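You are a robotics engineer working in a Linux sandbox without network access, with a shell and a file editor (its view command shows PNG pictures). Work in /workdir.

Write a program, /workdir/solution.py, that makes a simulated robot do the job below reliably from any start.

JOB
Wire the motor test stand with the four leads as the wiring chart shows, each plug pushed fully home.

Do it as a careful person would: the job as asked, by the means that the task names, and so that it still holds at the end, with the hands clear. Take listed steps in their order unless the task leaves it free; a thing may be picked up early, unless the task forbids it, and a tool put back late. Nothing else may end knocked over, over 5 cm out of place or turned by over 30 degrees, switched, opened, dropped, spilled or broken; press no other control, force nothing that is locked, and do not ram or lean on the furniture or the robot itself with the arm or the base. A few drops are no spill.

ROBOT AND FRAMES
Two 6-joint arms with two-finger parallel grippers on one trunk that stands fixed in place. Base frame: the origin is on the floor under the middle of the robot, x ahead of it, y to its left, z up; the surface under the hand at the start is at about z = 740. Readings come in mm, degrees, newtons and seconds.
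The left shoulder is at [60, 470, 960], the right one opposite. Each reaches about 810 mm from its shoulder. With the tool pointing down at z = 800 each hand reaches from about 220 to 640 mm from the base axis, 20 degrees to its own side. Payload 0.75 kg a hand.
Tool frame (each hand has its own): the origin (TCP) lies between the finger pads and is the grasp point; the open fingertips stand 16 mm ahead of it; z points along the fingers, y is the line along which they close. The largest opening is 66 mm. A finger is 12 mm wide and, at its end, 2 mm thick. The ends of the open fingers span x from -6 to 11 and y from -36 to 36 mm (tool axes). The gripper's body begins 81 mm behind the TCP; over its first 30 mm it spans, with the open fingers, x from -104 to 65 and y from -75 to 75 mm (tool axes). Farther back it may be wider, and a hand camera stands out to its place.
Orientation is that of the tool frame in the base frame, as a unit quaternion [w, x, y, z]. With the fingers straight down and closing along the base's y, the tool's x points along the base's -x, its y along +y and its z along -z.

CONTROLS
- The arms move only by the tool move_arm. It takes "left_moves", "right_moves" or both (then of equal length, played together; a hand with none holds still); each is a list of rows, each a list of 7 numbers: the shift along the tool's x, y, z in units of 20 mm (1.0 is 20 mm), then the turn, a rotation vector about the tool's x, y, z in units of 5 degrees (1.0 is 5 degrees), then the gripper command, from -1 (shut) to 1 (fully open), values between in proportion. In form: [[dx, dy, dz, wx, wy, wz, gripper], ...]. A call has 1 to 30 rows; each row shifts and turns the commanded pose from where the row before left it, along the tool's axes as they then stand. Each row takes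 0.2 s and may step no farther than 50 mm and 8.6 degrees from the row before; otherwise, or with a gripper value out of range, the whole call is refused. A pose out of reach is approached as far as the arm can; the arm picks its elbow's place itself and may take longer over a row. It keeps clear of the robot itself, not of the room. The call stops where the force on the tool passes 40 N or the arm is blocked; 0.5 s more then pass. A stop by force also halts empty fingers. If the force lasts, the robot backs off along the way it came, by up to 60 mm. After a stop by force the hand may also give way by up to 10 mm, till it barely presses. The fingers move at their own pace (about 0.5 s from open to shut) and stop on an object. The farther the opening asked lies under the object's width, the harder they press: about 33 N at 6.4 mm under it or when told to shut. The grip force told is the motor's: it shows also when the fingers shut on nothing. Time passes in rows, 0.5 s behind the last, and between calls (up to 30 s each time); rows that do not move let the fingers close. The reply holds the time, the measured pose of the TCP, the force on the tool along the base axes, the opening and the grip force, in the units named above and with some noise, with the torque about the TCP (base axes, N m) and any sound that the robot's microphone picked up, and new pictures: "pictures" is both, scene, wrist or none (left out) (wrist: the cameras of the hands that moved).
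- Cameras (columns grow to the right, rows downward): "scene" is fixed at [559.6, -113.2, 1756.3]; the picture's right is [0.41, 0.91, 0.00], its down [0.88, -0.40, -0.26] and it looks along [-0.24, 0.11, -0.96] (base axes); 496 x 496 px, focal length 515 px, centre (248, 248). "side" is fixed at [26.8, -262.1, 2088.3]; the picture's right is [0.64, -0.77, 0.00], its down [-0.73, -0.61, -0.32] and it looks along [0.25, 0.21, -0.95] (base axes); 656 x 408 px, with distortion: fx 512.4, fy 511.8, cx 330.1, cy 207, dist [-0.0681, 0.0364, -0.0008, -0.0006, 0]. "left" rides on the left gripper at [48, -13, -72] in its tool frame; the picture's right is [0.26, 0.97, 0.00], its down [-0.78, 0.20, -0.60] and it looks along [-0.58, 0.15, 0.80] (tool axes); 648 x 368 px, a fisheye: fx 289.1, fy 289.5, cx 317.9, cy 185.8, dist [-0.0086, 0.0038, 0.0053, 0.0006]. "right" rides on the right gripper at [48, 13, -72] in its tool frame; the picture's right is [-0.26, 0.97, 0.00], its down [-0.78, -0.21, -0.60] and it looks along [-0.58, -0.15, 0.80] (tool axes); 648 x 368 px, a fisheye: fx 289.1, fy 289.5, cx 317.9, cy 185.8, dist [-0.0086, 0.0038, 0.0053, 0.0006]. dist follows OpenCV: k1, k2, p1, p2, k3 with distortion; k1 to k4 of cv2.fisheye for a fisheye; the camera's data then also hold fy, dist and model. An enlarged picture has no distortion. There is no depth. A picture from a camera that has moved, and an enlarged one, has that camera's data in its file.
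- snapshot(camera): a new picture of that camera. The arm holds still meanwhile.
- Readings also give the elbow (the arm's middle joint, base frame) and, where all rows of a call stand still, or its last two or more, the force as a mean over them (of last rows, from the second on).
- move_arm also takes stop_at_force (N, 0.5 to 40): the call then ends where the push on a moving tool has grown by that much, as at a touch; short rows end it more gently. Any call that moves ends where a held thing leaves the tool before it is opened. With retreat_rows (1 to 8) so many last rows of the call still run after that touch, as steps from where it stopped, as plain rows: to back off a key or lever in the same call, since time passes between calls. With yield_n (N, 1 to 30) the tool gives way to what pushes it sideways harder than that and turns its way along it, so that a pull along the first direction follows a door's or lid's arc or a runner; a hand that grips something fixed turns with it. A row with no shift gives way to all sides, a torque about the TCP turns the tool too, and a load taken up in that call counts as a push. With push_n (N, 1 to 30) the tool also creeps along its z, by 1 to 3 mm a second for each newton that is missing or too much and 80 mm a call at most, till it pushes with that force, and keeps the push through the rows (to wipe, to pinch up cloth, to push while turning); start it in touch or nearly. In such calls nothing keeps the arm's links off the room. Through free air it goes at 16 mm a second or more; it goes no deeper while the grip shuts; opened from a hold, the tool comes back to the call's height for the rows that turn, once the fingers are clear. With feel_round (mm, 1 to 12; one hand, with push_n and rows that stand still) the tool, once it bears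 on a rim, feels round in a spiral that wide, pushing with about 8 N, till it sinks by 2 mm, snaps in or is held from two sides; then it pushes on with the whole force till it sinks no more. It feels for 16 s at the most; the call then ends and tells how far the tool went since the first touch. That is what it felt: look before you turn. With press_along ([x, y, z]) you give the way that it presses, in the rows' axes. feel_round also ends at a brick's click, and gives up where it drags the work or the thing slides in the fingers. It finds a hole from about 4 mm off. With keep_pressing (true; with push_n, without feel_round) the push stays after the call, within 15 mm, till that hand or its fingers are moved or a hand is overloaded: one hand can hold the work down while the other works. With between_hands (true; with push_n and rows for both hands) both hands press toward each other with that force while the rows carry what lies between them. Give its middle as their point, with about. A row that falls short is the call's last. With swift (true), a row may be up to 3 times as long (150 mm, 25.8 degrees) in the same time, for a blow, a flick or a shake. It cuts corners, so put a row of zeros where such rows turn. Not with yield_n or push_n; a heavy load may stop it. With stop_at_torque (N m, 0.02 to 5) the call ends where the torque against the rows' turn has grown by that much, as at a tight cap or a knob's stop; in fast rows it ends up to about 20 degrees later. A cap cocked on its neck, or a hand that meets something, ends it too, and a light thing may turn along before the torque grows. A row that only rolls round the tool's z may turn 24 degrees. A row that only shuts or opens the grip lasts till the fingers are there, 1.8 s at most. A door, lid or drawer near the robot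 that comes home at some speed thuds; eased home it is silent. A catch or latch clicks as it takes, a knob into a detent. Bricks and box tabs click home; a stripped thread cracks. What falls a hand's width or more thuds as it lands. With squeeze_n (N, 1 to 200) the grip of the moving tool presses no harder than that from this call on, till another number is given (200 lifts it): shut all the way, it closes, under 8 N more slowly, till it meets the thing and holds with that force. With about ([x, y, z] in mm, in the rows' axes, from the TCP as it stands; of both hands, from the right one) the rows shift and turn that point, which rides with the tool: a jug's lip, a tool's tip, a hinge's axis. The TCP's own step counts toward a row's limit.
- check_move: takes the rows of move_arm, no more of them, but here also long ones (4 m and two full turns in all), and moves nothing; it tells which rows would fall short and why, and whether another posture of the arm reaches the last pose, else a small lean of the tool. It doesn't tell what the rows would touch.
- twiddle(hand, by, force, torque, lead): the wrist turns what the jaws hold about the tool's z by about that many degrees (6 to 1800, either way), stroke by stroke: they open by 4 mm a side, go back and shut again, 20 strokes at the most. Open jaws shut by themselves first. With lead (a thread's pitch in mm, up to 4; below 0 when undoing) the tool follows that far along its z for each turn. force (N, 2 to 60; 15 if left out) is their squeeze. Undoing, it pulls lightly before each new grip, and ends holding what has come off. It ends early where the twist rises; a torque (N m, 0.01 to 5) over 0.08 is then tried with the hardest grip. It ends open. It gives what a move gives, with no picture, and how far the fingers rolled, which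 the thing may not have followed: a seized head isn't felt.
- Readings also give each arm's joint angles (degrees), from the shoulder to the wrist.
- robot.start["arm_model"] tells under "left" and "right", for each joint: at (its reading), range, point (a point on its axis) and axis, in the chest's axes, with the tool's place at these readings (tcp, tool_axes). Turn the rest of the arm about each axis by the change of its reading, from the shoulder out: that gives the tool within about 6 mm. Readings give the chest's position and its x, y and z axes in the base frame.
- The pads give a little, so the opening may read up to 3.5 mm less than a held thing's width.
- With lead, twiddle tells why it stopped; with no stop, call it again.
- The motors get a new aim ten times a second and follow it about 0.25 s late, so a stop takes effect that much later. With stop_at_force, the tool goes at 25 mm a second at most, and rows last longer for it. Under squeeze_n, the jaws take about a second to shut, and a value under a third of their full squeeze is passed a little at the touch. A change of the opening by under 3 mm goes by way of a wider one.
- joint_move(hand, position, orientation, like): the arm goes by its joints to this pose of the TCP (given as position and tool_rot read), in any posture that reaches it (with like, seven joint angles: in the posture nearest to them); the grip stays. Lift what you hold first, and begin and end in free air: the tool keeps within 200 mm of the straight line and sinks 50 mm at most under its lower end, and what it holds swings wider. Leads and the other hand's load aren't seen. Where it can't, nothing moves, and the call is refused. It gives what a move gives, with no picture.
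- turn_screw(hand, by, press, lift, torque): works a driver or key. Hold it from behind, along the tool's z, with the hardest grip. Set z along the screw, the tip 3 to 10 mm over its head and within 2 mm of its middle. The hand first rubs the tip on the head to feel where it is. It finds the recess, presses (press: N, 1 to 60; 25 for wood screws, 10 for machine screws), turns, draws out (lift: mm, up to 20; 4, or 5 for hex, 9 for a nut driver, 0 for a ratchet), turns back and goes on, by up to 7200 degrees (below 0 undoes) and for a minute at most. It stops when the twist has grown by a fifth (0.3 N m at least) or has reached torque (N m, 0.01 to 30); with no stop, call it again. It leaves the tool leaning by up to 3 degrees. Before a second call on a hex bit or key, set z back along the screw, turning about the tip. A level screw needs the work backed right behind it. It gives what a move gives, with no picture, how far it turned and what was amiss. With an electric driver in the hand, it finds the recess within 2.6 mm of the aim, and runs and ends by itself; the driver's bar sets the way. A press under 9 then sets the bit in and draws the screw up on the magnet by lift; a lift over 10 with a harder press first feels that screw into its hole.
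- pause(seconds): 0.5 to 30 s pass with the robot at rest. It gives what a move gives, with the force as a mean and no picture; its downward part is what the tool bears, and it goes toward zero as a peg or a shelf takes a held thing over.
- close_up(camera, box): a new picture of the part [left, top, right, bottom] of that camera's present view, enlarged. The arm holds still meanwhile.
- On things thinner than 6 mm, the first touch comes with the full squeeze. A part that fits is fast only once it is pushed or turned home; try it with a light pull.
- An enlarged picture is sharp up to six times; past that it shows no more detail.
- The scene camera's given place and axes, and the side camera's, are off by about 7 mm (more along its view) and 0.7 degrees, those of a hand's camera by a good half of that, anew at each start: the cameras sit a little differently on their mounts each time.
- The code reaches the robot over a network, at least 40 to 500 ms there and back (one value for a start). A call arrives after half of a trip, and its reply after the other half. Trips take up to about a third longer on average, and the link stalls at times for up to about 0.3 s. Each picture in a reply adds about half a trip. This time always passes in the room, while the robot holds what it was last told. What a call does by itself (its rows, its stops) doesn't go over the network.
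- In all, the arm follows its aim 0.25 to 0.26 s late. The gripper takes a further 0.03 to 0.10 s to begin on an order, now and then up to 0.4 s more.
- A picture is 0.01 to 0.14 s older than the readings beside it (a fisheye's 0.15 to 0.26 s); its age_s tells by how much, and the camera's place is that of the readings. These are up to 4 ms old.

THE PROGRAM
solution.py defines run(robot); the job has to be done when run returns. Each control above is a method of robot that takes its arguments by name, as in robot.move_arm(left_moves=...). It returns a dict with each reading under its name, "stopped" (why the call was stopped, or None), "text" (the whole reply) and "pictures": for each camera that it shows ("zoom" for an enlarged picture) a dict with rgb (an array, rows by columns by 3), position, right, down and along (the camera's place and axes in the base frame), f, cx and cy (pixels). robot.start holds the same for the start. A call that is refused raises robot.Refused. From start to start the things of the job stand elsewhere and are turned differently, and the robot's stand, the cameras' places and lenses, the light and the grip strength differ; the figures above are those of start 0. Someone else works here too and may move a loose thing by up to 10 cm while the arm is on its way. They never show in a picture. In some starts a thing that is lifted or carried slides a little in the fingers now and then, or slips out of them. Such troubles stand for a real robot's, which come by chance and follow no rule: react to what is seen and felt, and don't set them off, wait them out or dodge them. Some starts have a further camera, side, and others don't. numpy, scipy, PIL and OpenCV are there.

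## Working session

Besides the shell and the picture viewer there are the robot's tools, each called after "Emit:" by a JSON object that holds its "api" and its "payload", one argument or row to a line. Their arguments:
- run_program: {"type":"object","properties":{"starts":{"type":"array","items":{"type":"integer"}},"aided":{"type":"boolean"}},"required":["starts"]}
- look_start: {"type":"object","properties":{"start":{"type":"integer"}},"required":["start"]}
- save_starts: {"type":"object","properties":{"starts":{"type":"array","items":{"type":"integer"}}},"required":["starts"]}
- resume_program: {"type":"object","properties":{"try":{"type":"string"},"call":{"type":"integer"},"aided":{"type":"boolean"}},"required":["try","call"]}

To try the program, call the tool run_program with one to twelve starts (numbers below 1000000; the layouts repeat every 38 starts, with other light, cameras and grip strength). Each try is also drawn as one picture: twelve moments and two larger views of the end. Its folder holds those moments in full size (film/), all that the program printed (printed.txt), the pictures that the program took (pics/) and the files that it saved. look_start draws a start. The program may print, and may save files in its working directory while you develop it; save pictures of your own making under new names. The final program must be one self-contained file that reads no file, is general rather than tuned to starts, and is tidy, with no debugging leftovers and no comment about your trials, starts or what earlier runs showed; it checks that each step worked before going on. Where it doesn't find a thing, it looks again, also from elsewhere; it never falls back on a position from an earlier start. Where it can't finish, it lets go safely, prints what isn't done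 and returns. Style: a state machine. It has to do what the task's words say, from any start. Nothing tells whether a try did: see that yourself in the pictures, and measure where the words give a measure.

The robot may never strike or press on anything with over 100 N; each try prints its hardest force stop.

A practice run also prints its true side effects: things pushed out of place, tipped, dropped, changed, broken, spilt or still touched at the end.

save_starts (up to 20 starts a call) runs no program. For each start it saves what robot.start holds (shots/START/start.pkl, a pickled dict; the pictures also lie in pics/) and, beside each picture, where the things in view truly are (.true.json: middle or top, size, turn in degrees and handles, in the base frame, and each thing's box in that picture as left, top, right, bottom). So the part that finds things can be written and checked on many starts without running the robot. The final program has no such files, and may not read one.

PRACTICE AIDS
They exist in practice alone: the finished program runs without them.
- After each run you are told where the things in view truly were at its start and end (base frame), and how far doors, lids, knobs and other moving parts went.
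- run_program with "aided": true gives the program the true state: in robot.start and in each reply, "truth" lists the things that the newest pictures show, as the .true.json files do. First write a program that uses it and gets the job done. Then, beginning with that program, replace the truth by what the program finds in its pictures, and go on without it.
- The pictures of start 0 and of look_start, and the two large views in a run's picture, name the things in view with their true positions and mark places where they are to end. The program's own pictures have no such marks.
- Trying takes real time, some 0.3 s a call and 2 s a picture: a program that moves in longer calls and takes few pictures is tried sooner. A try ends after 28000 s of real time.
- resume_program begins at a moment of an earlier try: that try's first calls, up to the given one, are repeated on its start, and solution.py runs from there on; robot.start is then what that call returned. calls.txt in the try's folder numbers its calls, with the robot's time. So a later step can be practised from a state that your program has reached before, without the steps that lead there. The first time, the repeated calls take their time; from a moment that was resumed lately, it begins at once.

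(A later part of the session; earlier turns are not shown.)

```bash
cd /workdir; python - <<'P'
import cv2,glob,numpy as np
def g(r,k): return cv2.resize(cv2.imread(glob.glob(f'runs/{r}/o/{k:03d}_*')[0]),(426,426),interpolation=cv2.INTER_AREA)
a=[g('052_start262',k) for k in (174,175,176)]
b=[g('052_start265',k) for k in (216,217,218)]
cv2.imwrite('v/a.png',np.vstack([np.hstack(a),np.hstack(b)]))
P
grep -E "\[(174|175)\]" runs/052_start262/log.txt; grep -E "\[(216|217)\]" runs/052_start265/log.txt; cat parts/p3*; cat parts/p4*
```

```text
  [174] both: share 0.75 n 240 [ 477.7 -327.2  776.1] hd -0.4 [ 0.1 -0.1]
  [174] both: share 1.00 n 155 [ 477.7 -267.4  776.1] hd -0.6 [ 0. -0.]
  [175] both: share 0.66 n 237 [ 477.8 -328.   774.2] hd -1.6 [-1.   2.7]
  [175] both: share 1.00 n 156 [ 477.9 -267.4  776.1] hd -0.7 [-0. -0.]
  [216] both: share 0.73 n 248 [531.4 127.8 775.2] hd 0.5 [0.9 0.4]
  [216] both: share 0.99 n 178 [531.2  97.8 775. ] hd 0.7 [-0.1  0.2]
  [217] both: share 0.53 n 239 [531.8 128.7 772.5] hd 2.2 [2.9 3.6]
  [217] both: share 0.99 n 178 [531.4  97.8 774.9] hd 0.7 [-0.1  0.2]
# ---------------------------------------------------------------------------- pictures

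MAP_BORDER = 160


class Picture:
    """An enlarged picture from a hand camera, with the pose of the tool that took it."""

    def __init__(self, data, tool, mount, opening, white):
        self.rgb = data["rgb"]
        self.f, self.centre = data["f"], np.array([data["cx"], data["cy"]]) - 0.5
        self.tool, self.camera, self.opening, self.white = tool, tool @ mount, opening, white
        self.eye = self.camera[:3, 3]
        self.noise = max(0.15, 1.5 * float(np.median(np.abs(self.slopes()[0].mean(axis=2)))))

    def smoothed(self, sigma):
        return cv2.GaussianBlur(self.rgb.astype(np.float32), (0, 0), sigma)

    @lru_cache(maxsize=1)
    def slopes(self):
        smooth = self.smoothed(1.0)
        return [cv2.Sobel(smooth, cv2.CV_32F, *axis) / 8 for axis in ((1, 0), (0, 1))]

    def project(self, points):
        local = (points - self.eye) @ self.camera[:3, :3]
        return self.f * local[..., :2] / np.maximum(local[..., 2:], 1.0) + self.centre

    def shows(self, points, border=3):
        pixels = self.project(points)
        ahead = (points - self.eye) @ self.camera[:3, 2] > 5
        return ahead & (pixels >= border).all(axis=-1) & (pixels < len(self.rgb) - border).all(axis=-1)

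    def at_height(self, pixels, height):
        """The points at this height that these pixels show."""
        rays = np.c_[(pixels - self.centre) / self.f, np.ones(len(pixels))] @ self.camera[:3, :3].T
        return self.eye + rays * (height - self.eye[2]) / np.minimum(rays[:, 2:], -0.1)

    def scale_at(self, point):
        """Pixels to a millimetre at this point."""
        return self.f / max((point - self.eye) @ self.camera[:3, 2], 1.0)

    def fingers(self, margin):
        """The hand's own fingers, as things that hide others."""
        return [(FINGERS[side], self.tool @ pose(side * Y * self.opening / 2), margin) for side in (-1, 1)]

    def values(self, image, points):
        """What this image, of the picture's size, holds where these points show."""
        return sample(image, self.project(points)[None])[0]

    def hidden(self, points, screens):
        """Which points lie behind any of the screens: (solid, its pose, margin)."""
        result = np.zeros(len(points), bool)
        for solid, frame, margin in screens:
            back = inv(frame)
            result |= solid.hides(place(back, self.eye), place(back, points), margin)
        return result

    @cached_property
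    def masks(self):
        """How well each pixel has each lead's colour, or is black (0 to 1), judged against the table."""
        relative = (self.smoothed(1.3) + 4) / (self.white + 4).astype(np.float32)
        red, blue = np.log(relative[..., 0] / relative[..., 1]), np.log(relative[..., 2] / relative[..., 1])
        level = relative.max(axis=-1)
        table = (np.hypot(red, blue) < 0.06) & (level > 0.5)
        if table.mean() > 0.15:
            red, blue = red - np.median(red[table]), blue - np.median(blue[table])
        tests = {
            "orange": [(red - 0.24) / 0.08, (red + 0.25 * blue) / 0.08, (level - 0.26) / 0.06],
            "yellow": [(-blue - 0.3) / 0.1, (0.04 - 0.25 * blue - red) / 0.08, (red + 0.18) / 0.08,
                       (level - 0.26) / 0.06],
            "green": [(-red - 0.27) / 0.1, (0.02 - blue) / 0.06, (level - 0.17) / 0.05],
            "grey": [(blue - red - 0.07) / 0.05, (blue - 0.03) / 0.04, (red + 0.28) / 0.08, (level - 0.35) / 0.08],
            "black": [(0.42 - level) / 0.1],
        }
        return {name: np.clip(0.5 + 0.5 * np.min(each, axis=0), 0, 1).astype(np.float32)
                for name, each in tests.items()}

    @cached_property
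    def thick_masks(self):
        """For each lead, where its colour lies as thick as a plug's body."""
        scale = self.scale_at(self.at_height(np.full((1, 2), len(self.rgb) / 2), TABLE)[0])
        disc = cv2.getStructuringElement(cv2.MORPH_ELLIPSE, (2 * int(4.8 * scale) + 1,) * 2)
        return {colour: cv2.morphologyEx((self.masks[colour] > 0.5).astype(np.uint8), cv2.MORPH_OPEN, disc)
                for colour in PLUGS}

    @lru_cache(maxsize=1)
    def edge_maps(self):
        """At half size: how well an edge lies near each pixel, for 16 directions and 8 unsigned ones."""
        dx, dy = (slope.mean(axis=2) for slope in self.slopes())
        strength = np.maximum(np.hypot(dx, dy) - 2 * self.noise, 0)
        strength, direction = strength / (strength + 4 * self.noise), np.arctan2(dy, dx)
        maps = [strength * np.clip(6 * np.cos(direction - k * np.pi / 8) - 4.8, 0, 1).astype(np.float32)
                for k in range(16)]
        maps = [cv2.dilate(each, np.ones((3, 3)))[::2, ::2] for each in maps]
        maps += [np.maximum(maps[k], maps[k + 8]) for k in range(8)]
        maps = [cv2.GaussianBlur(each, (0, 0), 0.8) - cv2.blur(each, (21, 21)) for each in maps]
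        return np.pad(np.array(maps), ((0, 0), (MAP_BORDER,) * 2, (MAP_BORDER,) * 2))


def sample(image, pixels):
    pixels = pixels.astype(np.float32)
    return cv2.remap(image, pixels[..., 0], pixels[..., 1], cv2.INTER_LINEAR, borderMode=cv2.BORDER_REPLICATE)


@dataclass
class Marks:
    """Points along a model's visible edges, with each edge's inward direction in the picture."""
    points: np.ndarray
    pixels: np.ndarray
    inward: np.ndarray
    kinds: np.ndarray


def marks_of(picture, frame, groups, spacing):
    """Spreads marks over groups of edges: (edges in the model's axes, kind, screens)."""
    found = []
    for edges, kind, screens in groups:
        ends = place(frame, edges)
        span = np.diff(picture.project(ends), axis=1)[:, 0]
        counts = np.clip(np.round(norm(span, axis=1) / spacing), 0, 60).astype(int)
        counts[norm(span, axis=1) > spacing / 4] = np.maximum(counts, 1)[norm(span, axis=1) > spacing / 4]
        which = np.repeat(np.arange(len(ends)), counts)
        share = (np.arange(len(which)) - np.repeat(np.cumsum(counts) - counts, counts) + 0.5) / counts[which]
        points = ends[which, 0] + share[:, None] * (ends[which, 1] - ends[which, 0])
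        along = unit(picture.project(points + 0.1 * unit(ends[which, 1] - ends[which, 0])) - picture.project(points))
        keep = picture.shows(points) & ~picture.hidden(points, screens)
        found.append((points[keep], (along[:, ::-1] * (1, -1))[keep], np.full(keep.sum(), kind)))
    points, inward, kinds = (np.concatenate(part) for part in zip(*found))
    return Marks(points, picture.project(points), inward, kinds)


def edge_strength(picture, marks, pixels):
    """How strongly the picture shows each mark's kind of edge at these pixels (marks x places x 2)."""
    dx, dy = (sample(slope, pixels) for slope in picture.slopes())
    nx, ny = marks.inward[:, 0, None, None], marks.inward[:, 1, None, None]
    across, along = dx * nx + dy * ny, dx * ny - dy * nx
    sign = np.select([marks.kinds == BRIGHT, marks.kinds == DARK], [1, -1], 0)[:, None]
    strength = np.where(sign != 0, sign * across.mean(axis=2), np.sqrt((across ** 2).mean(axis=2)))
    return strength, np.sqrt((along ** 2).mean(axis=2))


def edges_near(picture, marks, reach, mask):
    """The edges that each mark could belong to: their offsets along its inward direction, and weights."""
    steps = np.arange(-reach - 1, reach + 2.0)
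    line = marks.pixels[:, None] + steps[None, :, None] * marks.inward[:, None]
    tangent = marks.inward[:, None, ::-1] * (1, -1)
    strength, skew = np.mean([edge_strength(picture, marks, line + k * tangent) for k in (-2.5, 0, 2.5)], axis=0)
    before, middle, after = strength[:, :-2], strength[:, 1:-1], strength[:, 2:]
    peak = (middle > before) & (middle >= after)
    offsets = steps[1:-1] + np.where(peak, 0.5 * (after - before) / np.maximum(2 * middle - before - after, 1e-6), 0)
    clear = np.maximum(middle - skew[:, 1:-1] - picture.noise, 0)
    weights = peak * clear / (clear + 4 * picture.noise)
    if mask is not None:
        inner, outer = (sample(mask, line[:, 1:-1] + k * marks.inward[:, None]) for k in (3, -3))
        weights *= np.where((marks.kinds == RIM)[:, None], np.clip(1.5 * (inner - outer) + 0.05 * inner, 0, 1), 1)
        weights *= np.where((marks.kinds == CREASE)[:, None], np.maximum(inner, outer), 1)
    return offsets, weights


@dataclass
class Fit:
    """A fitted pose, with the marks used and how far each was confirmed by an edge (0 to 1)."""
    frame: np.ndarray
    marks: Marks
    confirmed: np.ndarray

    def share(self, *kinds):
        chosen = np.isin(self.marks.kinds, kinds) if kinds else np.ones(len(self.confirmed), bool)
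        return float(self.confirmed[chosen].mean()) if chosen.sum() >= 6 else 0.0

    def gain(self):
        return float((self.confirmed - 0.35).sum())


def fit_edges(picture, model, start, expected, pivot, spread, reaches, mask=None):
    """Fits a model's pose to a picture's edges, beginning at the pose start.

    model(picture, frame, reach) gives the groups of edges. The pose is held near the expected one:
    spread says how far it may be shifted along, and turned about, the axes of the pose pivot.
    """
    frame, back, stiffness = start, inv(pivot), 1 / np.array(spread, float) ** 2
    for reach in reaches:
        marks = marks_of(picture, frame, model(picture, frame, reach), 7)
        if len(marks.points) < 12:
            return Fit(frame, marks, np.zeros(len(marks.points)))
        offsets, weights = edges_near(picture, marks, reach, mask)
        nudges = [pivot @ pose(row[:3], row[3:]) @ back for row in 0.01 * np.eye(6)]
        rates = np.stack([((picture.project(place(nudge, marks.points)) - marks.pixels) * marks.inward).sum(axis=1)
                          for nudge in nudges], axis=1) / 0.01
        change = back @ frame @ inv(expected) @ pivot
        so_far, step = np.r_[change[:3, 3], turn_of(change)], np.zeros(6)
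        for width in np.geomspace(reach / 2, max(reach / 6, 0.7), 8):
            pull = weights * np.exp(-0.5 * ((offsets - (rates @ step)[:, None]) / width) ** 2)
            total = pull.sum(axis=1)
            goal, trust = (pull * offsets).sum(axis=1) / (total + 1e-9), total / (total + 0.15)
            weighted = rates.T * trust / (1 + 0.2 * width ** 2)
            step = np.linalg.solve(weighted @ rates + np.diag(stiffness), weighted @ goal - stiffness * so_far)
        frame = pivot @ pose(step[:3], step[3:]) @ back @ frame
    near = np.abs(offsets - (rates @ step)[:, None]) < 1.3
    return Fit(frame, marks, np.clip(3 * (weights * near).max(axis=1), 0, 1))


def match_outline(picture, model, frame, radius, count=3):
    """Slides, turns and scales a model's outline over a picture: the poses that match best."""
    marks = marks_of(picture, frame, model(picture, frame, 20), 12)
    if len(marks.points) < 12:
        return []
    middle, reach = marks.points.mean(axis=0), int(min(radius / 2, MAP_BORDER - 50))
    sight, maps, found = unit(middle - picture.eye), picture.edge_maps(), []
    angles = np.arctan2(marks.inward[:, 1], marks.inward[:, 0]) + np.pi * (marks.kinds == DARK)
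    for twist, further in itertools.product(np.arange(-7.5, 8, 2.5), (-0.1, -0.05, 0, 0.05, 0.1)):
        change = pose(middle + further * (middle - picture.eye), twist * sight) @ pose(-middle)
        pixels = np.round(picture.project(place(change, marks.points)) / 2).astype(int) + MAP_BORDER - reach
        pixels = np.clip(pixels, 0, maps.shape[1] - 2 * reach - 1)
        layers = np.round((angles + np.radians(twist)) * 8 / np.pi).astype(int)
        layers = np.where(marks.kinds <= DARK, layers % 16, 16 + layers % 8)
        score = sum(maps[k, v:v + 2 * reach + 1, u:u + 2 * reach + 1] for k, (u, v) in zip(layers, pixels))
        peaks = np.argwhere(score >= cv2.dilate(score, np.ones((9, 9))))
        for v, u in peaks[np.argsort(-score[tuple(peaks.T)])[:count]]:
            slide = 2 * np.array([u - reach, v - reach]) / picture.scale_at(place(change, middle))
            found.append((float(score[v, u]), moved(change @ frame, picture.camera[:3, :2] @ slide)))
    best = []
    for _, candidate in sorted(found, key=lambda each: -each[0]):
        if all(norm(picture.project(candidate[:3, 3]) - picture.project(other[:3, 3])) > 10 for other in best):
            best.append(candidate)
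    return best[:count]
# ---------------------------------------------------------------------------- finding things

MIDDLE = -PlugShape.BODY / 2 * X
SOCKET_LEVEL = TABLE + DeviceShape.SOCKET_HEIGHT


def fit_device(picture, name, expected, radius, screens=()):
    """Fits a device that lies within the radius of the expected pose."""
    model, spread = partial(DEVICES[name].edges, screens=screens), [20 + radius / 5] * 3 + [4] * 3
    starts = match_outline(picture, model, expected, radius * picture.scale_at(expected[:3, 3])) if radius else []
    fits = [fit_edges(picture, model, start, expected, picture.tool, spread, [16, 9, 6, 4])
            for start in starts or [expected]]
    return max(fit_edges(picture, model, expected, expected, picture.tool, spread, [6, 4]), *fits, key=Fit.gain)


def has_paint(picture, name, frame):
    """Whether the colour on top, judged against the table's, is this device's rather than another's."""
    points = place(frame, DEVICES[name].painted)
    points = points[picture.shows(points) & ~picture.hidden(points, picture.fingers(3))]
    if len(points) < 5:
        return False
    seen = (np.median(picture.values(picture.rgb, points), axis=0) + 1) / picture.white
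    return name == min(DEVICES, key=lambda each: norm(np.log(seen / DEVICES[each].paint)))


def fit_plug(picture, colour, start, spread=(20, 20, 20, 7, 7, 15)):
    """Fits a plug that lies within a few millimetres of this pose."""
    reach = int(np.clip(4.5 * picture.scale_at(start[:3, 3]), 10, 40))
    reaches = [reach] + [each for each in (25, 16, 9, 5) if each < reach]
    pivot = start @ pose(MIDDLE)
    return fit_edges(picture, PLUGS[colour].edges, start, start, pivot, spread, reaches, picture.masks[colour])


def likeness(picture, colour, frame):
    """How much the picture shows a plug in this pose (up to 1): a coloured body, a black boot, a cable."""
    shape, mask, scale = PLUGS[colour], picture.masks[colour], picture.scale_at(frame[:3, 3])
    outline = shape.body.seen_edges(place(inv(frame), picture.eye))[0]
    screens = [(shape.boot, frame, 0.4), (shape.tip, frame, 0.2), *picture.fingers(3)]
    marks = marks_of(picture, frame, [(outline, RIM, screens)], 2 * scale)
    if len(marks.points) < 10:
        return 0.0
    across = np.array([-3.5, -1.5, 1.5, 4])[:, None] * scale * marks.inward[:, None]
    rim = sample(mask, marks.pixels[:, None] + across).mean(axis=0)
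    boot = picture.values(picture.masks["black"], place(frame, corners((-38, -41, -44), (-1, 1), [1]))).mean()
    cable = picture.values(mask, place(frame, corners((-50, -54), (-3, 0, 3), [-1]))).reshape(2, 3).max(axis=1).mean()
    return float(rim @ (-1, -1, 1, 1) / 2 * (0.6 + 0.25 * boot + 0.15 * cable) * min(1, len(marks.points) / 36))


@dataclass(eq=False)
class Plug:
    """A plug as a picture shows it."""
    colour: str
    fit: Fit
    picture: Picture
    close: bool = False

    @cached_property
    def likeness(self):
        return likeness(self.picture, self.colour, self.fit.frame)

    def quality(self):
        return self.likeness + 0.5 * self.fit.share() - max(0, TABLE - 2 - self.middle[2]) / 40

    def is_at(self, other):
        """Whether the other is a sight of the same plug."""
        return self.colour == other.colour and norm((self.middle - other.middle)[:2]) <= 30

    @property
    def middle(self):
        return place(self.fit.frame, MIDDLE)

    @property
    def roll(self):
        """How far it is rolled about its length; at 0 and at 180 it lies flat."""
        return np.degrees(np.arctan2(*self.fit.frame[2, 1:3])) % 180

    @property
    def on_side(self):
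        return bool(PLUGS[self.colour].oblong and abs(self.roll - 90) < 38)

    @cached_property
    def lean(self):
        """How far it is rolled out of lying squarely on a face, as it is when it rests on a bevel."""
        period = 180 if PLUGS[self.colour].oblong else 90
        lean = (self.roll - 90 * self.on_side + period / 2) % period - period / 2
        return lean if self.close and abs(lean) > 12 and self.fit.share() > 0.65 else 0.0

    @cached_property
    def axis_height(self):
        """How high its axis lies over the table."""
        return (octagon(*self.size, 2.5) @ pose(turn=self.lean * X)[2, 1:3]).max()

    @property
    def size(self):
        """Its width and its height, as it lies."""
        return (PLUGS[self.colour].width, PLUGS[self.colour].height)[::-1 if self.on_side else 1]

    @cached_property
    def frame(self):
        """Its pose without the roll; level, unless it is seen from close by to point up or down."""
        pitch = np.degrees(np.arcsin(-self.fit.frame[2, 0]))
        pitch = pitch if self.close and abs(pitch) > 5 else 0
        return pose(self.middle, heading(self.fit.frame) * Z) @ pose(turn=pitch * Y) @ pose(-MIDDLE)


def thick_spots(picture, colour, screens):
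    """The points on the table where a patch of a lead's colour has about the size of a plug."""
    _, _, sizes, centres = cv2.connectedComponentsWithStats(picture.thick_masks[colour])
    points = picture.at_height(centres[1:], TABLE + PLUGS[colour].height / 2)
    return [point for point, area, hidden in zip(points, sizes[1:, -1], picture.hidden(points, screens))
            if not hidden and 130 < area / picture.scale_at(point) ** 2 < 2200]


def plug_at(picture, colour, point):
    """The plug whose body shows at this point, whichever way it points."""
    rating, sight = partial(likeness, picture, colour), unit(point - picture.eye)
    starts = sorted((pose(point, yaw * Z) @ pose(-MIDDLE) for yaw in range(0, 360, 15)), key=rating)[-3:]
    shifts = corners((-6, -3, 0, 3, 6), (-30, -15, 0, 8))
    starts = [max((moved(frame @ pose(along * X), farther * sight) for along, farther in shifts), key=rating)
              for frame in starts]
    return max((Plug(colour, fit_plug(picture, colour, start), picture) for start in starts), key=Plug.quality)


def plug_near(picture, colour, expected, radius, screens):
    """The plug that a close picture shows within the radius of the expected pose, or None."""
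    middle = place(expected, MIDDLE)
    found = [Plug(colour, fit_plug(picture, colour, expected), picture)]
    if found[0].quality() < 1.2:
        found += [plug_at(picture, colour, point) for point in thick_spots(picture, colour, screens)
                  if norm((point - middle)[:2]) < radius]
    best = max(found, key=Plug.quality)
    if PLUGS[colour].oblong:
        rolled = [Plug(colour, fit_plug(picture, colour, best.frame @ pose(turn=roll * X)), picture)
                  for roll in (0, 45, 90, 135)]
        best = max(best, *rolled, key=lambda each: each.fit.share() - 0.08 * (abs(each.roll - 90) < 60))
    show(picture, best.fit, f"{colour} {best.likeness:.2f}{' on side' * int(best.on_side)}")  # dev
    return Plug(colour, best.fit, picture, True) if best.likeness > 0.35 and best.fit.share() > 0.3 else None


def fit_held(picture, colour, held):
    """Fits the plug between the fingers, where it may have slid or tipped."""
    frame, spread = picture.tool @ held, (10, 3, 10, 4, 15, 4)
    fit = fit_plug(picture, colour, frame, spread)
    if fit.share() > 0.65:
        return fit
    starts = [frame @ pose(MIDDLE + (along, 0, up), pitch * Y) @ pose(-MIDDLE)
              for along, up, pitch in corners((-5, 0, 5), (-4, 2), (-20, 0, 20))]
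    return max(fit, *(fit_plug(picture, colour, start, spread) for start in starts), key=Fit.gain)
```

View /workdir/v/a.png

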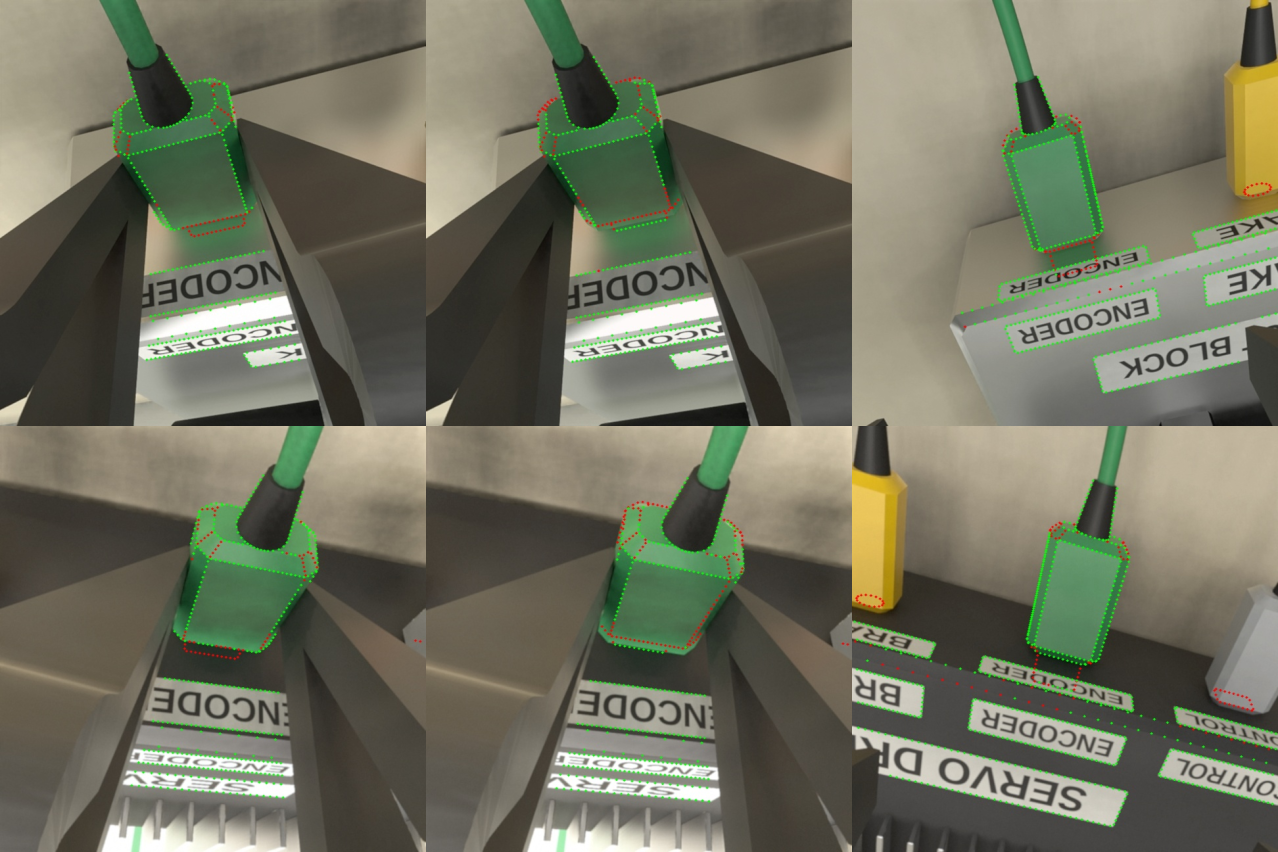

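```bash
cd /workdir; cat parts/p2*; sed -n '/^class Solid/,$p' parts/p1*
```

```text
# ---------------------------------------------------------------------------- what the things look like

BRIGHT, DARK, EITHER, RIM, CREASE = range(5)
"""Kinds of edge: brighter or darker inside, of unknown contrast, and a plug's outline or crease."""

TABLE = 740.0
FINGERTIP = 16.0
FULL_OPENING = 66.0


def finger_section(side, back):
    """A finger's corners this far behind its tip: far inner, near inner, near outer, far outer."""
    far, near, inner, outer = -5 - 0.36 * back, 5 + 0.189 * back, 0.099 * back - 0.11, 0.453 * back + 1.56
    section = (far, inner), (near, inner), (near, outer), (far, outer)
    return np.array([(x, side * y, FINGERTIP - back) for x, y in section])


FINGERS = {side: Solid(np.r_[finger_section(side, 0), finger_section(side, 70)]) for side in (-1, 1)}


@lru_cache(maxsize=64)
def hand_points(opening):
    """Points on the outside of a hand: its fingers, their rail, the camera and the housing."""
    fingers = [(max(x, -29), side * (opening / 2 + min(abs(y), 25)), z)
               for side in (-1, 1) for back in range(0, 89, 8) for x, y, z in finger_section(side, back)[2:]]
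    rail = corners((-20, 20), np.linspace(-76, 76, 9), (-72, -100))
    return np.r_[fingers, rail, corners((40, 70), (-30, 30), (-62, -100)), corners((-110, -65), (-27, 27), (-92, -135))]


def finger_edges(picture, frame, reach):
    """The outline of both fingers' ends, as the hand's camera sees it."""
    edges = []
    for side in (-1, 1):
        tip, root = (finger_section(side, back) + side * Y * picture.opening / 2 for back in (0, 35))
        path = np.array([root[0], tip[0], tip[1], tip[2], root[2]])[::-side]
        edges.append(loop(path)[:-1])
    return [(np.concatenate(edges), DARK, [])]


class PlugShape:
    """A plug. Its origin is the middle of the body's shoulder, and x points along the metal tip.

    Pushed home, its origin lies home_depth behind the device's face.
    """

    BODY, BOOT = 34.0, 12.0

    def __init__(self, width, height, tip, tip_length, boot, home_depth):
        self.width, self.height, self.tip_size, self.tip_length = width, height, np.array(tip, float), tip_length
        self.home_depth, self.oblong = home_depth, width > height
        end, middle = octagon(width - 5, height - 5, 1.7), octagon(width, height, 2.5)
        self.body = loft((0, end), (-2.5, middle), (2.5 - self.BODY, middle), (-self.BODY, end))
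        self.tip = loft((0, outline_of(tip)), (tip_length, outline_of(tip)))
        self.boot = loft((-self.BODY, outline_of(boot[:1])), (-self.BODY - self.BOOT, outline_of(boot[1:])))
        self.cable = loft((-self.BODY - self.BOOT, outline_of([7])), (-self.BODY - self.BOOT - 25, outline_of([12])))

    def screens(self, frame, margin):
        return [(solid, frame, margin) for solid in (self.body, self.tip, self.boot, self.cable)]

    def edges(self, picture, frame, reach, screens=()):
        eye, screens = place(inv(frame), picture.eye), [*screens, *picture.fingers(0.7)]
        outline, creases = self.body.seen_edges(eye)
        before_body = [(self.boot, frame, 0.4), (self.tip, frame, 0.2), (self.cable, frame, 0), *screens]
        groups = [(outline, RIM, before_body)]
        if reach < 17:
            groups.append((self.tip.seen_edges(eye)[0], EITHER, [(self.body, frame, 0.3), *screens]))
            before_boot = [(self.body, frame, -0.3), (self.cable, frame, 0), *screens]
            groups.append((self.boot.seen_edges(eye)[0], DARK, before_boot))
        if reach < 10:
            groups.append((creases, CREASE, before_body))
        return groups


PLUGS = {
    "orange": PlugShape(21, 21, [12], 11, [11, 7.5], 0.4),
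    "yellow": PlugShape(16, 16, [7], 11, [9.5, 5.7], 0.35),
    "green": PlugShape(23, 14, [14, 5], 10, [10, 6.5], 0.6),
    "grey": PlugShape(21, 17, [12, 8], 10.5, [9.7, 6], 0.65),
}


class DeviceShape:
    """A device. Its origin is the middle of its face at the sockets' height, and x points inward."""

    SOCKET_HEIGHT, TOP = 36.0, 30.4

    def __init__(self, width, name_width, sockets, paint, front_labels):
        self.width, self.sockets, self.paint = width, sockets, np.array(paint)
        self.painted = corners([20.5], np.linspace(6 - width / 2, width / 2 - 6, 20), [self.TOP])
        self.boxes = [np.array([(front, -width / 2, -self.SOCKET_HEIGHT), (120, width / 2, top)])
                      for front, top in ((0, self.TOP), (48, 88))]
        self.solid = Solid(corners(*self.boxes[0].T))
        half = width / 2 - 4
        self.foot = np.array([[(0, -half, -33), (0, half, -33)]])
        self.groups = [(self.on_face(PLUGS[colour].tip_size + 0.95, y, 0), DARK) for colour, y in sockets.items()]
        self.groups += [(np.concatenate([self.on_face([46, 10], y, 21.1) for y in sockets.values()]), front_labels)]
        labels = [self.on_top([10.1, 46], 11.25, y) for y in sockets.values()]
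        self.groups += [(np.concatenate([*labels, self.on_top([15.1, name_width], 32.3, 0)]), BRIGHT)]
        self.groups += [(np.array([[(x, -half, z), (x, half, z)] for x, z in ((0, 27.25), (2.9, self.TOP))]), EITHER)]

    @staticmethod
    def on_face(size, y, z):
        shape = outline_of(size, 16)[::-1] + (y, z)
        return loop(np.c_[np.zeros(len(shape)), shape])

    def on_top(self, size, x, y):
        return loop(np.c_[outline_of(size) + (x, y), np.full(4, self.TOP)])

    def edges(self, picture, frame, reach, screens=()):
        screens = [*screens, *picture.fingers(1.0)]
        groups = self.groups + [(self.foot, DARK)] * (reach > 10)
        return [(edges, kind, screens) for edges, kind in groups]


DEVICES = {
    "servo drive": DeviceShape(254, 120, {"orange": -90, "yellow": -30, "green": 30, "grey": 90},
                               (0.32, 0.33, 0.39), BRIGHT),
    "motor block": DeviceShape(200, 120, {"green": -60, "yellow": 0, "orange": 60}, (0.8, 0.84, 0.94), EITHER),
    "jog box": DeviceShape(90, 76, {"grey": 0}, (1.0, 0.88, 0.33), EITHER),
}
"""The wiring chart: each device's sockets, named by the colour of the lead that belongs there."""
class Solid:
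    """A convex body, with its faces' planes and its edges."""

    def __init__(self, points):
        self.points = np.array(points, float)
        hull = ConvexHull(self.points)
        self.planes = np.unique(hull.equations.round(5), axis=0)
        edges = [(np.intersect1d(hull.simplices[i], hull.simplices[j]), (i, j))
                 for i, others in enumerate(hull.neighbors) for j in others
                 if i < j and hull.equations[i, :3] @ hull.equations[j, :3] < 0.9995]
        self.edges = self.points[np.array([ends for ends, _ in edges])]
        self.edge_faces = hull.equations[np.array([faces for _, faces in edges]), :3]

    def hides(self, eye, points, margin=0.0):
        """Which points lie behind the body, grown by the margin, as seen from the eye."""
        start = self.planes[:, :3] @ eye + self.planes[:, 3] - margin
        rate = (points - eye) @ self.planes[:, :3].T
        crossing = -start / np.where(np.abs(rate) < 1e-9, 1e-9, rate)
        enters = np.where(rate < 0, crossing, 0).max(axis=1)
        leaves = np.where(rate >= 0, crossing, 1).min(axis=1)
        return np.maximum(enters, 0) < np.minimum(leaves, 1)

    def seen_edges(self, eye):
        """The edges on the outline (the body lies on the side of edge x sight line), and the creases."""
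        sight = self.edges[:, 0] - eye
        facing = (np.einsum("efk,ek->ef", self.edge_faces, sight) < 0).sum(axis=1)
        outline = self.edges[facing == 1].copy()
        side = np.cross(outline[:, 1] - outline[:, 0], outline[:, 0] - eye)
        wrong = np.einsum("ek,ek->e", side, self.points.mean(axis=0) - outline[:, 0]) < 0
        outline[wrong] = outline[wrong, ::-1]
        return outline, self.edges[facing == 2]


def octagon(width, height, chamfer):
    y, z = width / 2, height / 2
    quarter = [(y, z - chamfer), (y - chamfer, z)]
    return np.array([(a * p, b * q) for a, b in corners((-1, 1), (-1, 1)) for p, q in quarter])


def outline_of(size, sides=24):
    """A circle (one number: its diameter) or a rectangle (two numbers), counterclockwise."""
    if len(size) == 2:
        return np.array([(1, 1), (-1, 1), (-1, -1), (1, -1)]) * np.array(size) / 2
    angles = np.arange(sides) * 2 * np.pi / sides
    return np.c_[np.cos(angles), np.sin(angles)] * size[0] / 2


def loft(*sections):
    """The convex body through these (x, cross-section) pairs."""
    return Solid(np.concatenate([np.c_[np.full(len(shape), x), shape] for x, shape in sections]))


def loop(points):
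    """The edges of a closed polygon."""
    return np.stack([points, np.roll(points, -1, axis=0)], axis=1)
```

```bash
cd /workdir; r=runs/052_start267; n=$(grep -n "PLAN orange . 367. -340.*close" $r/log.txt | cut -d: -f1); sed -n "$((n-22)),+100p" $r/log.txt | cut -c1-170
```

```text
STATE release
   430.8 r at [462.8 -40.8 784.4] 1 err [ 0.2 -1.3  0. ] F [-0.8 -1.  -0.6] w 34.9 g 0.1  
   432.9 r at [455.  -39.1 887.2] 6 err [-2.7  1.5 -2.8] F [-0.8 -0.9 -5.7] w 34.9 g 0.0  
   434.1 r at [469.6 -45.5 892.9] 2 err [ 4.  -3.2 -0.4] F [-13.9 -14.6  -2. ] w 65.8 g 0.1  
  [91] inspect orange -0.02 1.00: share 0.87 n 248 [487.3 -40.2 776.8] hd 0.6 [-0.3 -0. ]
  [91] inspect orange -0.02 1.00: share 0.96 n 311 [485.9  49.7 776.4] hd 0.6 [-0.2  0.8]
STATE choose
  plan green [314. 150. 743.] -> servo t0f0 left direct st -17 op 37 dep 3.3 roll 0 tilt 20 yaw 0 hind 0.0 cost 0.0 post 13.2 
  PLAN orange [ 413. -384.  751.] -> motor t0f0 right direct st -17 op 35 dep 6.8 roll 0 tilt 20 yaw 0 hind 0.0 cost 0.0 post -1.8 
  plan yellow [ 335. -343.  745.] -> motor t0f0 right direct st -13 op 24 dep 4.3 roll 0 tilt 20 yaw 0 hind 0.0 cost 0.9 post 2.4 
  plan yellow [205. 131. 744.] -> servo t0f0 left RAKE17 st -70 op 8 dep 0.0 roll 0.0 tilt -36 yaw -106.04554754268383 hind 0.0 cost 6.6 post 10.5 
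  plan green [ 296. -460.  745.] -> motor t0f0 right direct st -17 op 37 dep 3.3 roll 0 tilt 20 yaw 0 hind 0.0 cost 0.0 post 5.3 
STATE approach
   438.9 r at [ 435.7 -375.4  949.6] 9 err [0.  3.3 2.1] F [11.   3.1 -0.2] w 65.8 g 0.2  
  [92] orange 0.98: share 0.87 n 217 [ 374.2 -356.1  749.7] hd -66.1 [-0.5  0.1]
   442.2 r at [ 387.3 -329.5  947.5] 2 err [-1.3  2.2  0.8] F [9.8 3.9 0.2] w 65.8 g 0.0  
  [93] orange 0.99: share 0.91 n 192 [ 373.7 -355.5  749.2] hd -66.1 [-0.   0.9]
STATE choose
  plan green [314. 150. 743.] -> servo t0f0 left direct st -17 op 37 dep 3.3 roll 0 tilt 20 yaw 0 hind 0.0 cost 0.0 post 15.2 
  plan yellow [ 335. -343.  745.] -> motor t0f0 right direct st -13 op 24 dep 4.3 roll 0 tilt 20 yaw 0 hind 0.0 cost 0.9 post 2.4 
  plan yellow [205. 131. 744.] -> servo t0f0 left RAKE17 st -70 op 8 dep 0.0 roll 0.0 tilt -36 yaw -106.04554754268383 hind 0.0 cost 6.6 post 10.5 
  plan green [ 296. -460.  745.] -> motor t0f0 right direct st -17 op 37 dep 3.3 roll 0 tilt 20 yaw 0 hind 0.0 cost 0.0 post 7.3 
  PLAN orange [ 367. -340.  749.] -> motor t0f0 right direct st -17 op 29 dep 6.8 roll 0 tilt 20 yaw 0 hind 1.1 cost 1.6 post -2.8 close
STATE grasp
   448.0 r at [ 366.5 -336.1  885.5] 15 err [ 1.9 -1.2  2.9] F [ 8.8  3.9 -2.1] w 51.8 g 0.0  
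   449.7 r at [ 365.  -333.8  804.6] 4 err [0.4 1.1 1.9] F [2.5 0.7 2.8] w 51.8 g 0.0  
  [94] orange 0.99: share 0.88 n 293 [ 370.9 -359.5  751.6] hd -66.2 [-0.3  0.7]
   452.8 r at [ 364.6 -333.7  803.2] 1 err [-0.1  1.3  0.5] F [1.4 0.2 3.2] w 28.8 g 0.1  
   454.0 r at [ 362.6 -337.5  775.1] 2 err [0.8 1.4 1.1] F [2.2 2.3 3.3] w 28.8 g 0.1  
   456.1 r at [ 362.8 -339.   760.7] 6 err [ 1.  -0.1  0.7] F [2.9 3.  7.4] w 28.7 g 0.0  
  [95] orange 0.99: share 0.83 n 287 [ 371.  -359.4  751.7] hd -66.1 [-0.1  0.7]
GRASP error [0.11 0.26 0.72]
   459.2 r at [ 362.3 -339.4  760. ] 1 err [ 0.5 -0.5 -0. ] F [1.8 3.7 7.1] w 19.7 g 33.2  
STATE lift
   460.8 r at [ 356.7 -334.9  817.5] 4 err [-1.6 -4.6 -4.5] F [-1.1 -1.7 -5.8] w 19.7 g 32.8  
  [96] held: share 0.84 n 274 [ 364.9 -354.8  809.3] hd -67.0 [-0.9  0.7]
HELD [-0.61  0.66 -0.25] [-0.15 -0.07 -0.44]
STATE carry
   466.1 r at [ 410.4 -202.7  817.7] 13 err [-0.6 -0.5 -0.8] F [-6.1 -6.1  1.4] w 19.7 g 32.7  
STATE align
  [97] both: share 0.76 n 215 [ 433.2 -201.7  809.3] hd 0.1 [-0.2 -0.1]
  [97] both: share 0.81 n 132 [ 509.8 -264.7  768.2] hd 1.6 [ 0.4 -2.2]
REL [-62.18   5.28  43.09] [-0.64  2.15 -1.54] held [-18.    -0.16  15.81] [-0.5   0.64 -0.56]
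STATE lay_down
LAY at [315.   -26.66 750.5 ] 0.11428177403899574
   471.4 r at [293.2 -27.9 770.1] 12 err [ 0.7 -1.1 -1.9] F [-0.1 -1.9  3.3] w 19.7 g 32.8  
   473.2 r at [293.6 -25.8 761.4] 5 err [1.  1.  1.5] F [ 0.8 -0.5  4.1] w 19.7 g 33.3  
   474.2 r at [293.7 -26.3 761.2] 1 err [1.1 0.5 1.3] F [ 0.  -3.2  2.7] w 34.9 g 0.3  
   476.5 r at [289.4 -25.  890. ] 7 err [1.1 1.6 0. ] F [ 0.4 -0.7 -5.4] w 34.9 g 0.1  
STATE approach
   479.5 r at [308.2  -4.7 946.7] 11 err [-0.8  1.6 -0.8] F [-10.7 -17.8  -4. ] w 65.8 g 0.1  
  [98] orange 0.00: share 0.06 n 172 [316.  -24.8 753.1] hd 6.2 [ 0.2 -8.8]
STATE survey
   484.4 r at [ 336.7 -120.2 1060.3] 10 err [-2.9 -0.2  1.1] F [ 7.6 10.6  4.8] w 65.8 g 0.1  
   487.8 r at [ 309.8 -121.9 1067.4] 3 err [ 0.  -1.9 -1.2] F [ -9.7 -10.1  -7.4] w 65.8 g 0.1  
   492.2 r at [ 335.1 -369.9 1062.8] 7 err [-4.5  0.1  3.5] F [6.3 3.6 2.9] w 65.8 g 0.1  
   495.9 r at [ 313.  -368.8 1064.3] 4 err [ 3.2  1.2 -4.2] F [-8.2 -0.6 -4.5] w 65.8 g 0.0  
   499.1 r at [ 310.5 -370.4 1068.9] 1 err [ 0.7 -0.4  0.3] F [7.4 3.7 3.1] w 65.8 g 0.1  
   501.4 l at [ 333.7  119.  1060.7] 7 err [-5.9 -1.   1.4] F [-6.5 10.8 -6. ] w 65.7 g 0.1  
   505.3 l at [ 314.8  120.6 1068.1] 4 err [ 5.   0.6 -0.5] F [-8.7 10.9 -7. ] w 65.7 g 0.0  
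   509.8 l at [ 342.   369.5 1056.3] 7 err [ 2.4 -0.5 -2.9] F [ 6.9 -3.8  3.9] w 65.7 g 0.0  
   513.2 l at [ 307.7  369.6 1069.8] 3 err [-2.1 -0.4  1.2] F [-7.6  1.6 -4.9] w 65.7 g 0.1  
PLUGS 
     green [314.36 149.76 742.85] 97 0.97 
     green [ 296.31 -459.92  744.71] -99 0.96 
     yellow [ 335.21 -335.27  745.33] -64 0.94 
     yellow [215.15 118.9  743.7 ] 95 0.93 
     orange [217.44 -86.28 750.92] -70 0.92
STATE choose
  plan green [314. 150. 743.] -> servo t0f0 left direct st -17 op 37 dep 3.3 roll 0 tilt 20 yaw 0 hind 0.0 cost 0.0 post 13.2 
  plan green [ 296. -460.  745.] -> motor t0f0 right direct st -17 op 37 dep 3.3 roll 0 tilt 20 yaw 0 hind 0.0 cost 0.0 post 5.3 
  plan yellow [ 335. -335.  745.] -> motor t0f0 right direct st -13 op 24 dep 4.3 roll 0 tilt 20 yaw 0 hind 0.0 cost 0.9 post 2.4 
  plan yellow [215. 119. 744.] -> servo t0f0 left RAKE17 st -70 op 8 dep 0.0 roll 0.0 tilt -36 yaw -94.60318782526512 hind 0.0 cost 6.8 post 10.4 
  PLAN orange [217. -86. 751.] -> motor t1f1 right RAKE-17 st -48 op 8 dep 2.5 roll 0.0 tilt -28 yaw 69.70538244205864 hind 0.0 cost 5.8 post -1.2 
STATE approach
   516.9 l at [ 310.3  369.5 1068.9] 1 err [ 0.5 -0.5  0.3] F [ 1.2 -1.1  3.7] w 65.7 g 0.0  
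   519.8 r at [225.8 -63.8 945.7] 10 err [-0.4  1.1 -2.2] F [ -5.6 -11.1  -1.6] w 65.8 g 0.1  
  [107] orange 0.98: share 0.87 n 162 [222.7 -99.6 751.2] hd -70.0 [ 4.2 -0.8]
STATE choose
  plan green [314. 150. 743.] -> servo t0f0 left direct st -17 op 37 dep 3.3 roll 0 tilt 20 yaw 0 hind 0.0 cost 0.0 post 13.2 
  plan green [ 296. -460.  745.] -> motor t0f0 right direct st -17 op 37 dep 3.3 roll 0 tilt 20 yaw 0 hind 0.0 cost 0.0 post 5.3 
  plan yellow [ 335. -335.  745.] -> motor t0f0 right direct st -13 op 24 dep 4.3 roll 0 tilt 20 yaw 0 hind 0.0 cost 0.9 post 2.4 
  plan yellow [215. 119. 744.] -> servo t0f0 left RAKE17 st -70 op 8 dep 0.0 roll 0.0 tilt -36 yaw -94.60318782526512 hind 0.0 cost 6.8 post 10.4 
  PLAN orange [217. -84. 751.] -> motor t1f1 right RAKE-17 st -48 op 8 dep 2.5 roll 0.0 tilt -28 yaw 69.98313064760738 hind 0.0 cost 5.8 post -2.2 close
STATE rake
   525.0 r at [214.  -61.1 889.2] 11 err [ 1.2 -0.7  1.7] F [1.2 2.4 3.5] w 7.6 g 0.0  
   526.8 r at [214.5 -62.3 777.2] 5 err [ 1.8 -1.9  0.7] F [-0.2  1.1  3. ] w 7.6 g 0.1  
   528.9 r at [196.8 -60.4 774.8] 6 err [-1.  -0.1 -1.8] F [ 7.   9.8 -5.8] w 7.6 g 0.1  
   530.7 r at [196.5 -60.  764.6] 5 err [-0.4  0.4  2.1] F [-4.2 -7.9  4.3] w 7.6 g 0.0  
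   534.6 r at [196.9 -57.8 762.6] wipe err [0.1 2.6 0. ] F [-2.6 -5.2  6.9] w 7.6 g 0.6  
   538.4 r at [263.5 -48.8 761.3] wipe err [66.7 11.6 -1.2] F [-9.7 -8.7  7.5] w 7.4 g 0.0  
   539.6 r at [261.8 -53.3 776.3] 2 err [  3.3  -4.5 -10. ] F [ 8.3 10.6 -5.5] w 7.6 g 0.0  
   541.8 r at [272.2 -54.3 889.1] 6 err [ 3.  -1.  -0.9] F [-0.3 -1.4 -5.2] w 7.6 g 0.0  
STATE approach
   542.8 r at [269.2 -54.  889.9] restated err [-0.  -0.7 -0.1] F [ 8.3 10.2 -2.6] w 7.6 g 0.0  
   545.6 r at [250.2 -62.2 945.6] 10 err [-6.7  0.6 -2.3] F [ 6.9 13.7  0.6] w 65.9 g 0.1  
  [108] orange 0.73: share 0.70 n 175 [ 188.9 -130.7  749.8] hd -83.5 [ 0.1 -0.5]
   548.9 r at [195.1 -91.6 949.1] 2 err [0.3 0.4 2.5] F [ 3.6 10.4  1. ] w 65.9 g 0.0  
  [109] orange 0.32: share 0.39 n 165 [ 188.7 -131.   749.6] hd -83.5 [ 0.2 -1.1]
STATE choose
  plan green [314. 150. 743.] -> servo t0f0 left direct st -17 op 37 dep 3.3 roll 0 tilt 20 yaw 0 hind 0.0 cost 0.0 post 13.2 
```

```bash
cd /workdir; r=runs/052_start267; grep -A4 "STATE align" $r/log.txt | grep -E "both|REL" | cut -c1-130 | head -50; grep calibrated -A2 $r/log.txt;  python - <<'P'
import cv2,glob,numpy as np
def g(r,k): return cv2.resize(cv2.imread(glob.glob(f'runs/{r}/o/{k:03d}_*')[0]),(640,640),interpolation=cv2.INTER_AREA)
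a=[g('052_start267',k) for k in (97,109)]
cv2.imwrite('v/a.png',np.hstack(a))
P
```

```text
  [29] both: share 0.71 n 210 [424.9 268.1 810.4] hd 1.6 [ 0.1 -0.1]
  [29] both: share 1.00 n 172 [479.1 272.4 776.5] hd 0.9 [-0. -0.]
REL [-43.75  -3.37  33.87] [ 0.15 -0.04  0.67] held [-17.86   0.41  16.97] [-0.35 -0.04  0.51]
  [34] both: share 0.75 n 209 [444.3 274.4 777.3] hd 1.2 [ 0.6 -0.3]
  [34] both: share 0.91 n 229 [480.6 272.6 775.5] hd 1.0 [-0.  -0.4]
REL [-25.79   2.51   2.01] [0.6  0.05 0.19] held [-17.97   0.39  17.  ] [-0.28 -0.22  0.39]
  [58] both: share 0.75 n 221 [427.4 136.2 809.9] hd 0.6 [ 0.4 -0.2]
  [58] both: share 0.97 n 91 [484.8  47.3 774.2] hd 2.3 [ 0.7 -0.2]
REL [-43.14   1.34  34.77] [-0.28  0.02 -1.72] held [-8.45 -0.21 21.8 ] [-5.04  0.6  -0.43]
  [81] both: share 0.77 n 220 [431.  -44.3 810.1] hd 1.5 [-0.4  0.3]
  [81] both: share 0.97 n 79 [485.8  48.8 776.3] hd 1.5 [ 0.2 -0.7]
REL [-45.74  -1.57  34.57] [-0.54  1.01  0.04] held [-20.44   0.33  15.42] [ 0.14 -0.33  0.96]
  [97] both: share 0.76 n 215 [ 433.2 -201.7  809.3] hd 0.1 [-0.2 -0.1]
  [97] both: share 0.81 n 132 [ 509.8 -264.7  768.2] hd 1.6 [ 0.4 -2.2]
REL [-62.18   5.28  43.09] [-0.64  2.15 -1.54] held [-18.    -0.16  15.81] [-0.5   0.64 -0.56]
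  [114] both: share 0.78 n 186 [ 431.9 -263.8  806. ] hd 0.6 [-0.4  0.5]
  [114] both: share 0.92 n 119 [ 488.1 -260.8  776.2] hd 0.5 [-0.1 -0. ]
REL [-45.25  -2.52  29.78] [-0.27  0.48  0.12] held [-14.14  -0.05  17.56] [-0.38  0.81 -0.19]
  [138] both: share 0.68 n 194 [ 436.  -322.5  807.3] hd -0.3 [-0.6  0.5]
  [138] both: share 0.79 n 136 [ 509.6 -265.4  767.8] hd 1.6 [ 0.4 -2.6]
REL [-63.31   4.94  42.67] [-1.01  3.04 -1.86] held [-17.66  -0.22  18.91] [-0.32  0.36 -0.55]
  [152] both: share 0.71 n 191 [ 434.5 -321.1  808.4] hd 0.7 [-0.1  0.6]
  [152] both: share 0.81 n 137 [ 510.8 -265.6  767.5] hd 1.3 [ 0.3 -2.6]
REL [-65.6    6.24  43.96] [-0.33  3.21 -0.57] held [-17.49   0.03  18.3 ] [-0.21  0.45  0.23]
  [167] both: share 0.72 n 186 [ 436.  -323.8  808.4] hd 1.3 [-0.   0.8]
  [167] both: share 0.83 n 135 [ 488.2 -260.8  775.6] hd 0.2 [-0.4  0.2]
REL [-42.46  -2.86  32.05] [0.32 0.61 1.06] held [-21.99  -0.02  16.34] [-0.24  0.28  0.06]
  [190] both: share 0.74 n 201 [430.8  75.6 809.8] hd 1.7 [ 0.3 -0.3]
  [190] both: share 1.00 n 147 [482.2  47.5 774.9] hd 1.1 [ 0.  -0.1]
REL [-40.87  -0.75  35.05] [ 0.23 -0.21  0.57] held [-17.67   0.19  17.79] [-0.28 -0.3   0.2 ]
calibrated [  -1.7    -0.22    0.5     3.13    0.74    0.67    0.7    -0.15    0.37   -0.06   -2.94    1.19  479.85  272.99    1.17  483.34   47.81    1.06  487.02 -261.31    0.59] rms 0.6247181876637301 9
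STATE survey
   85.6 l at [ 338.5  122.2 1056.7] 6 err [-1.1  2.2 -2.5] F [-5.3 10.8 -4.6] w 65.9 g 0.0  
```

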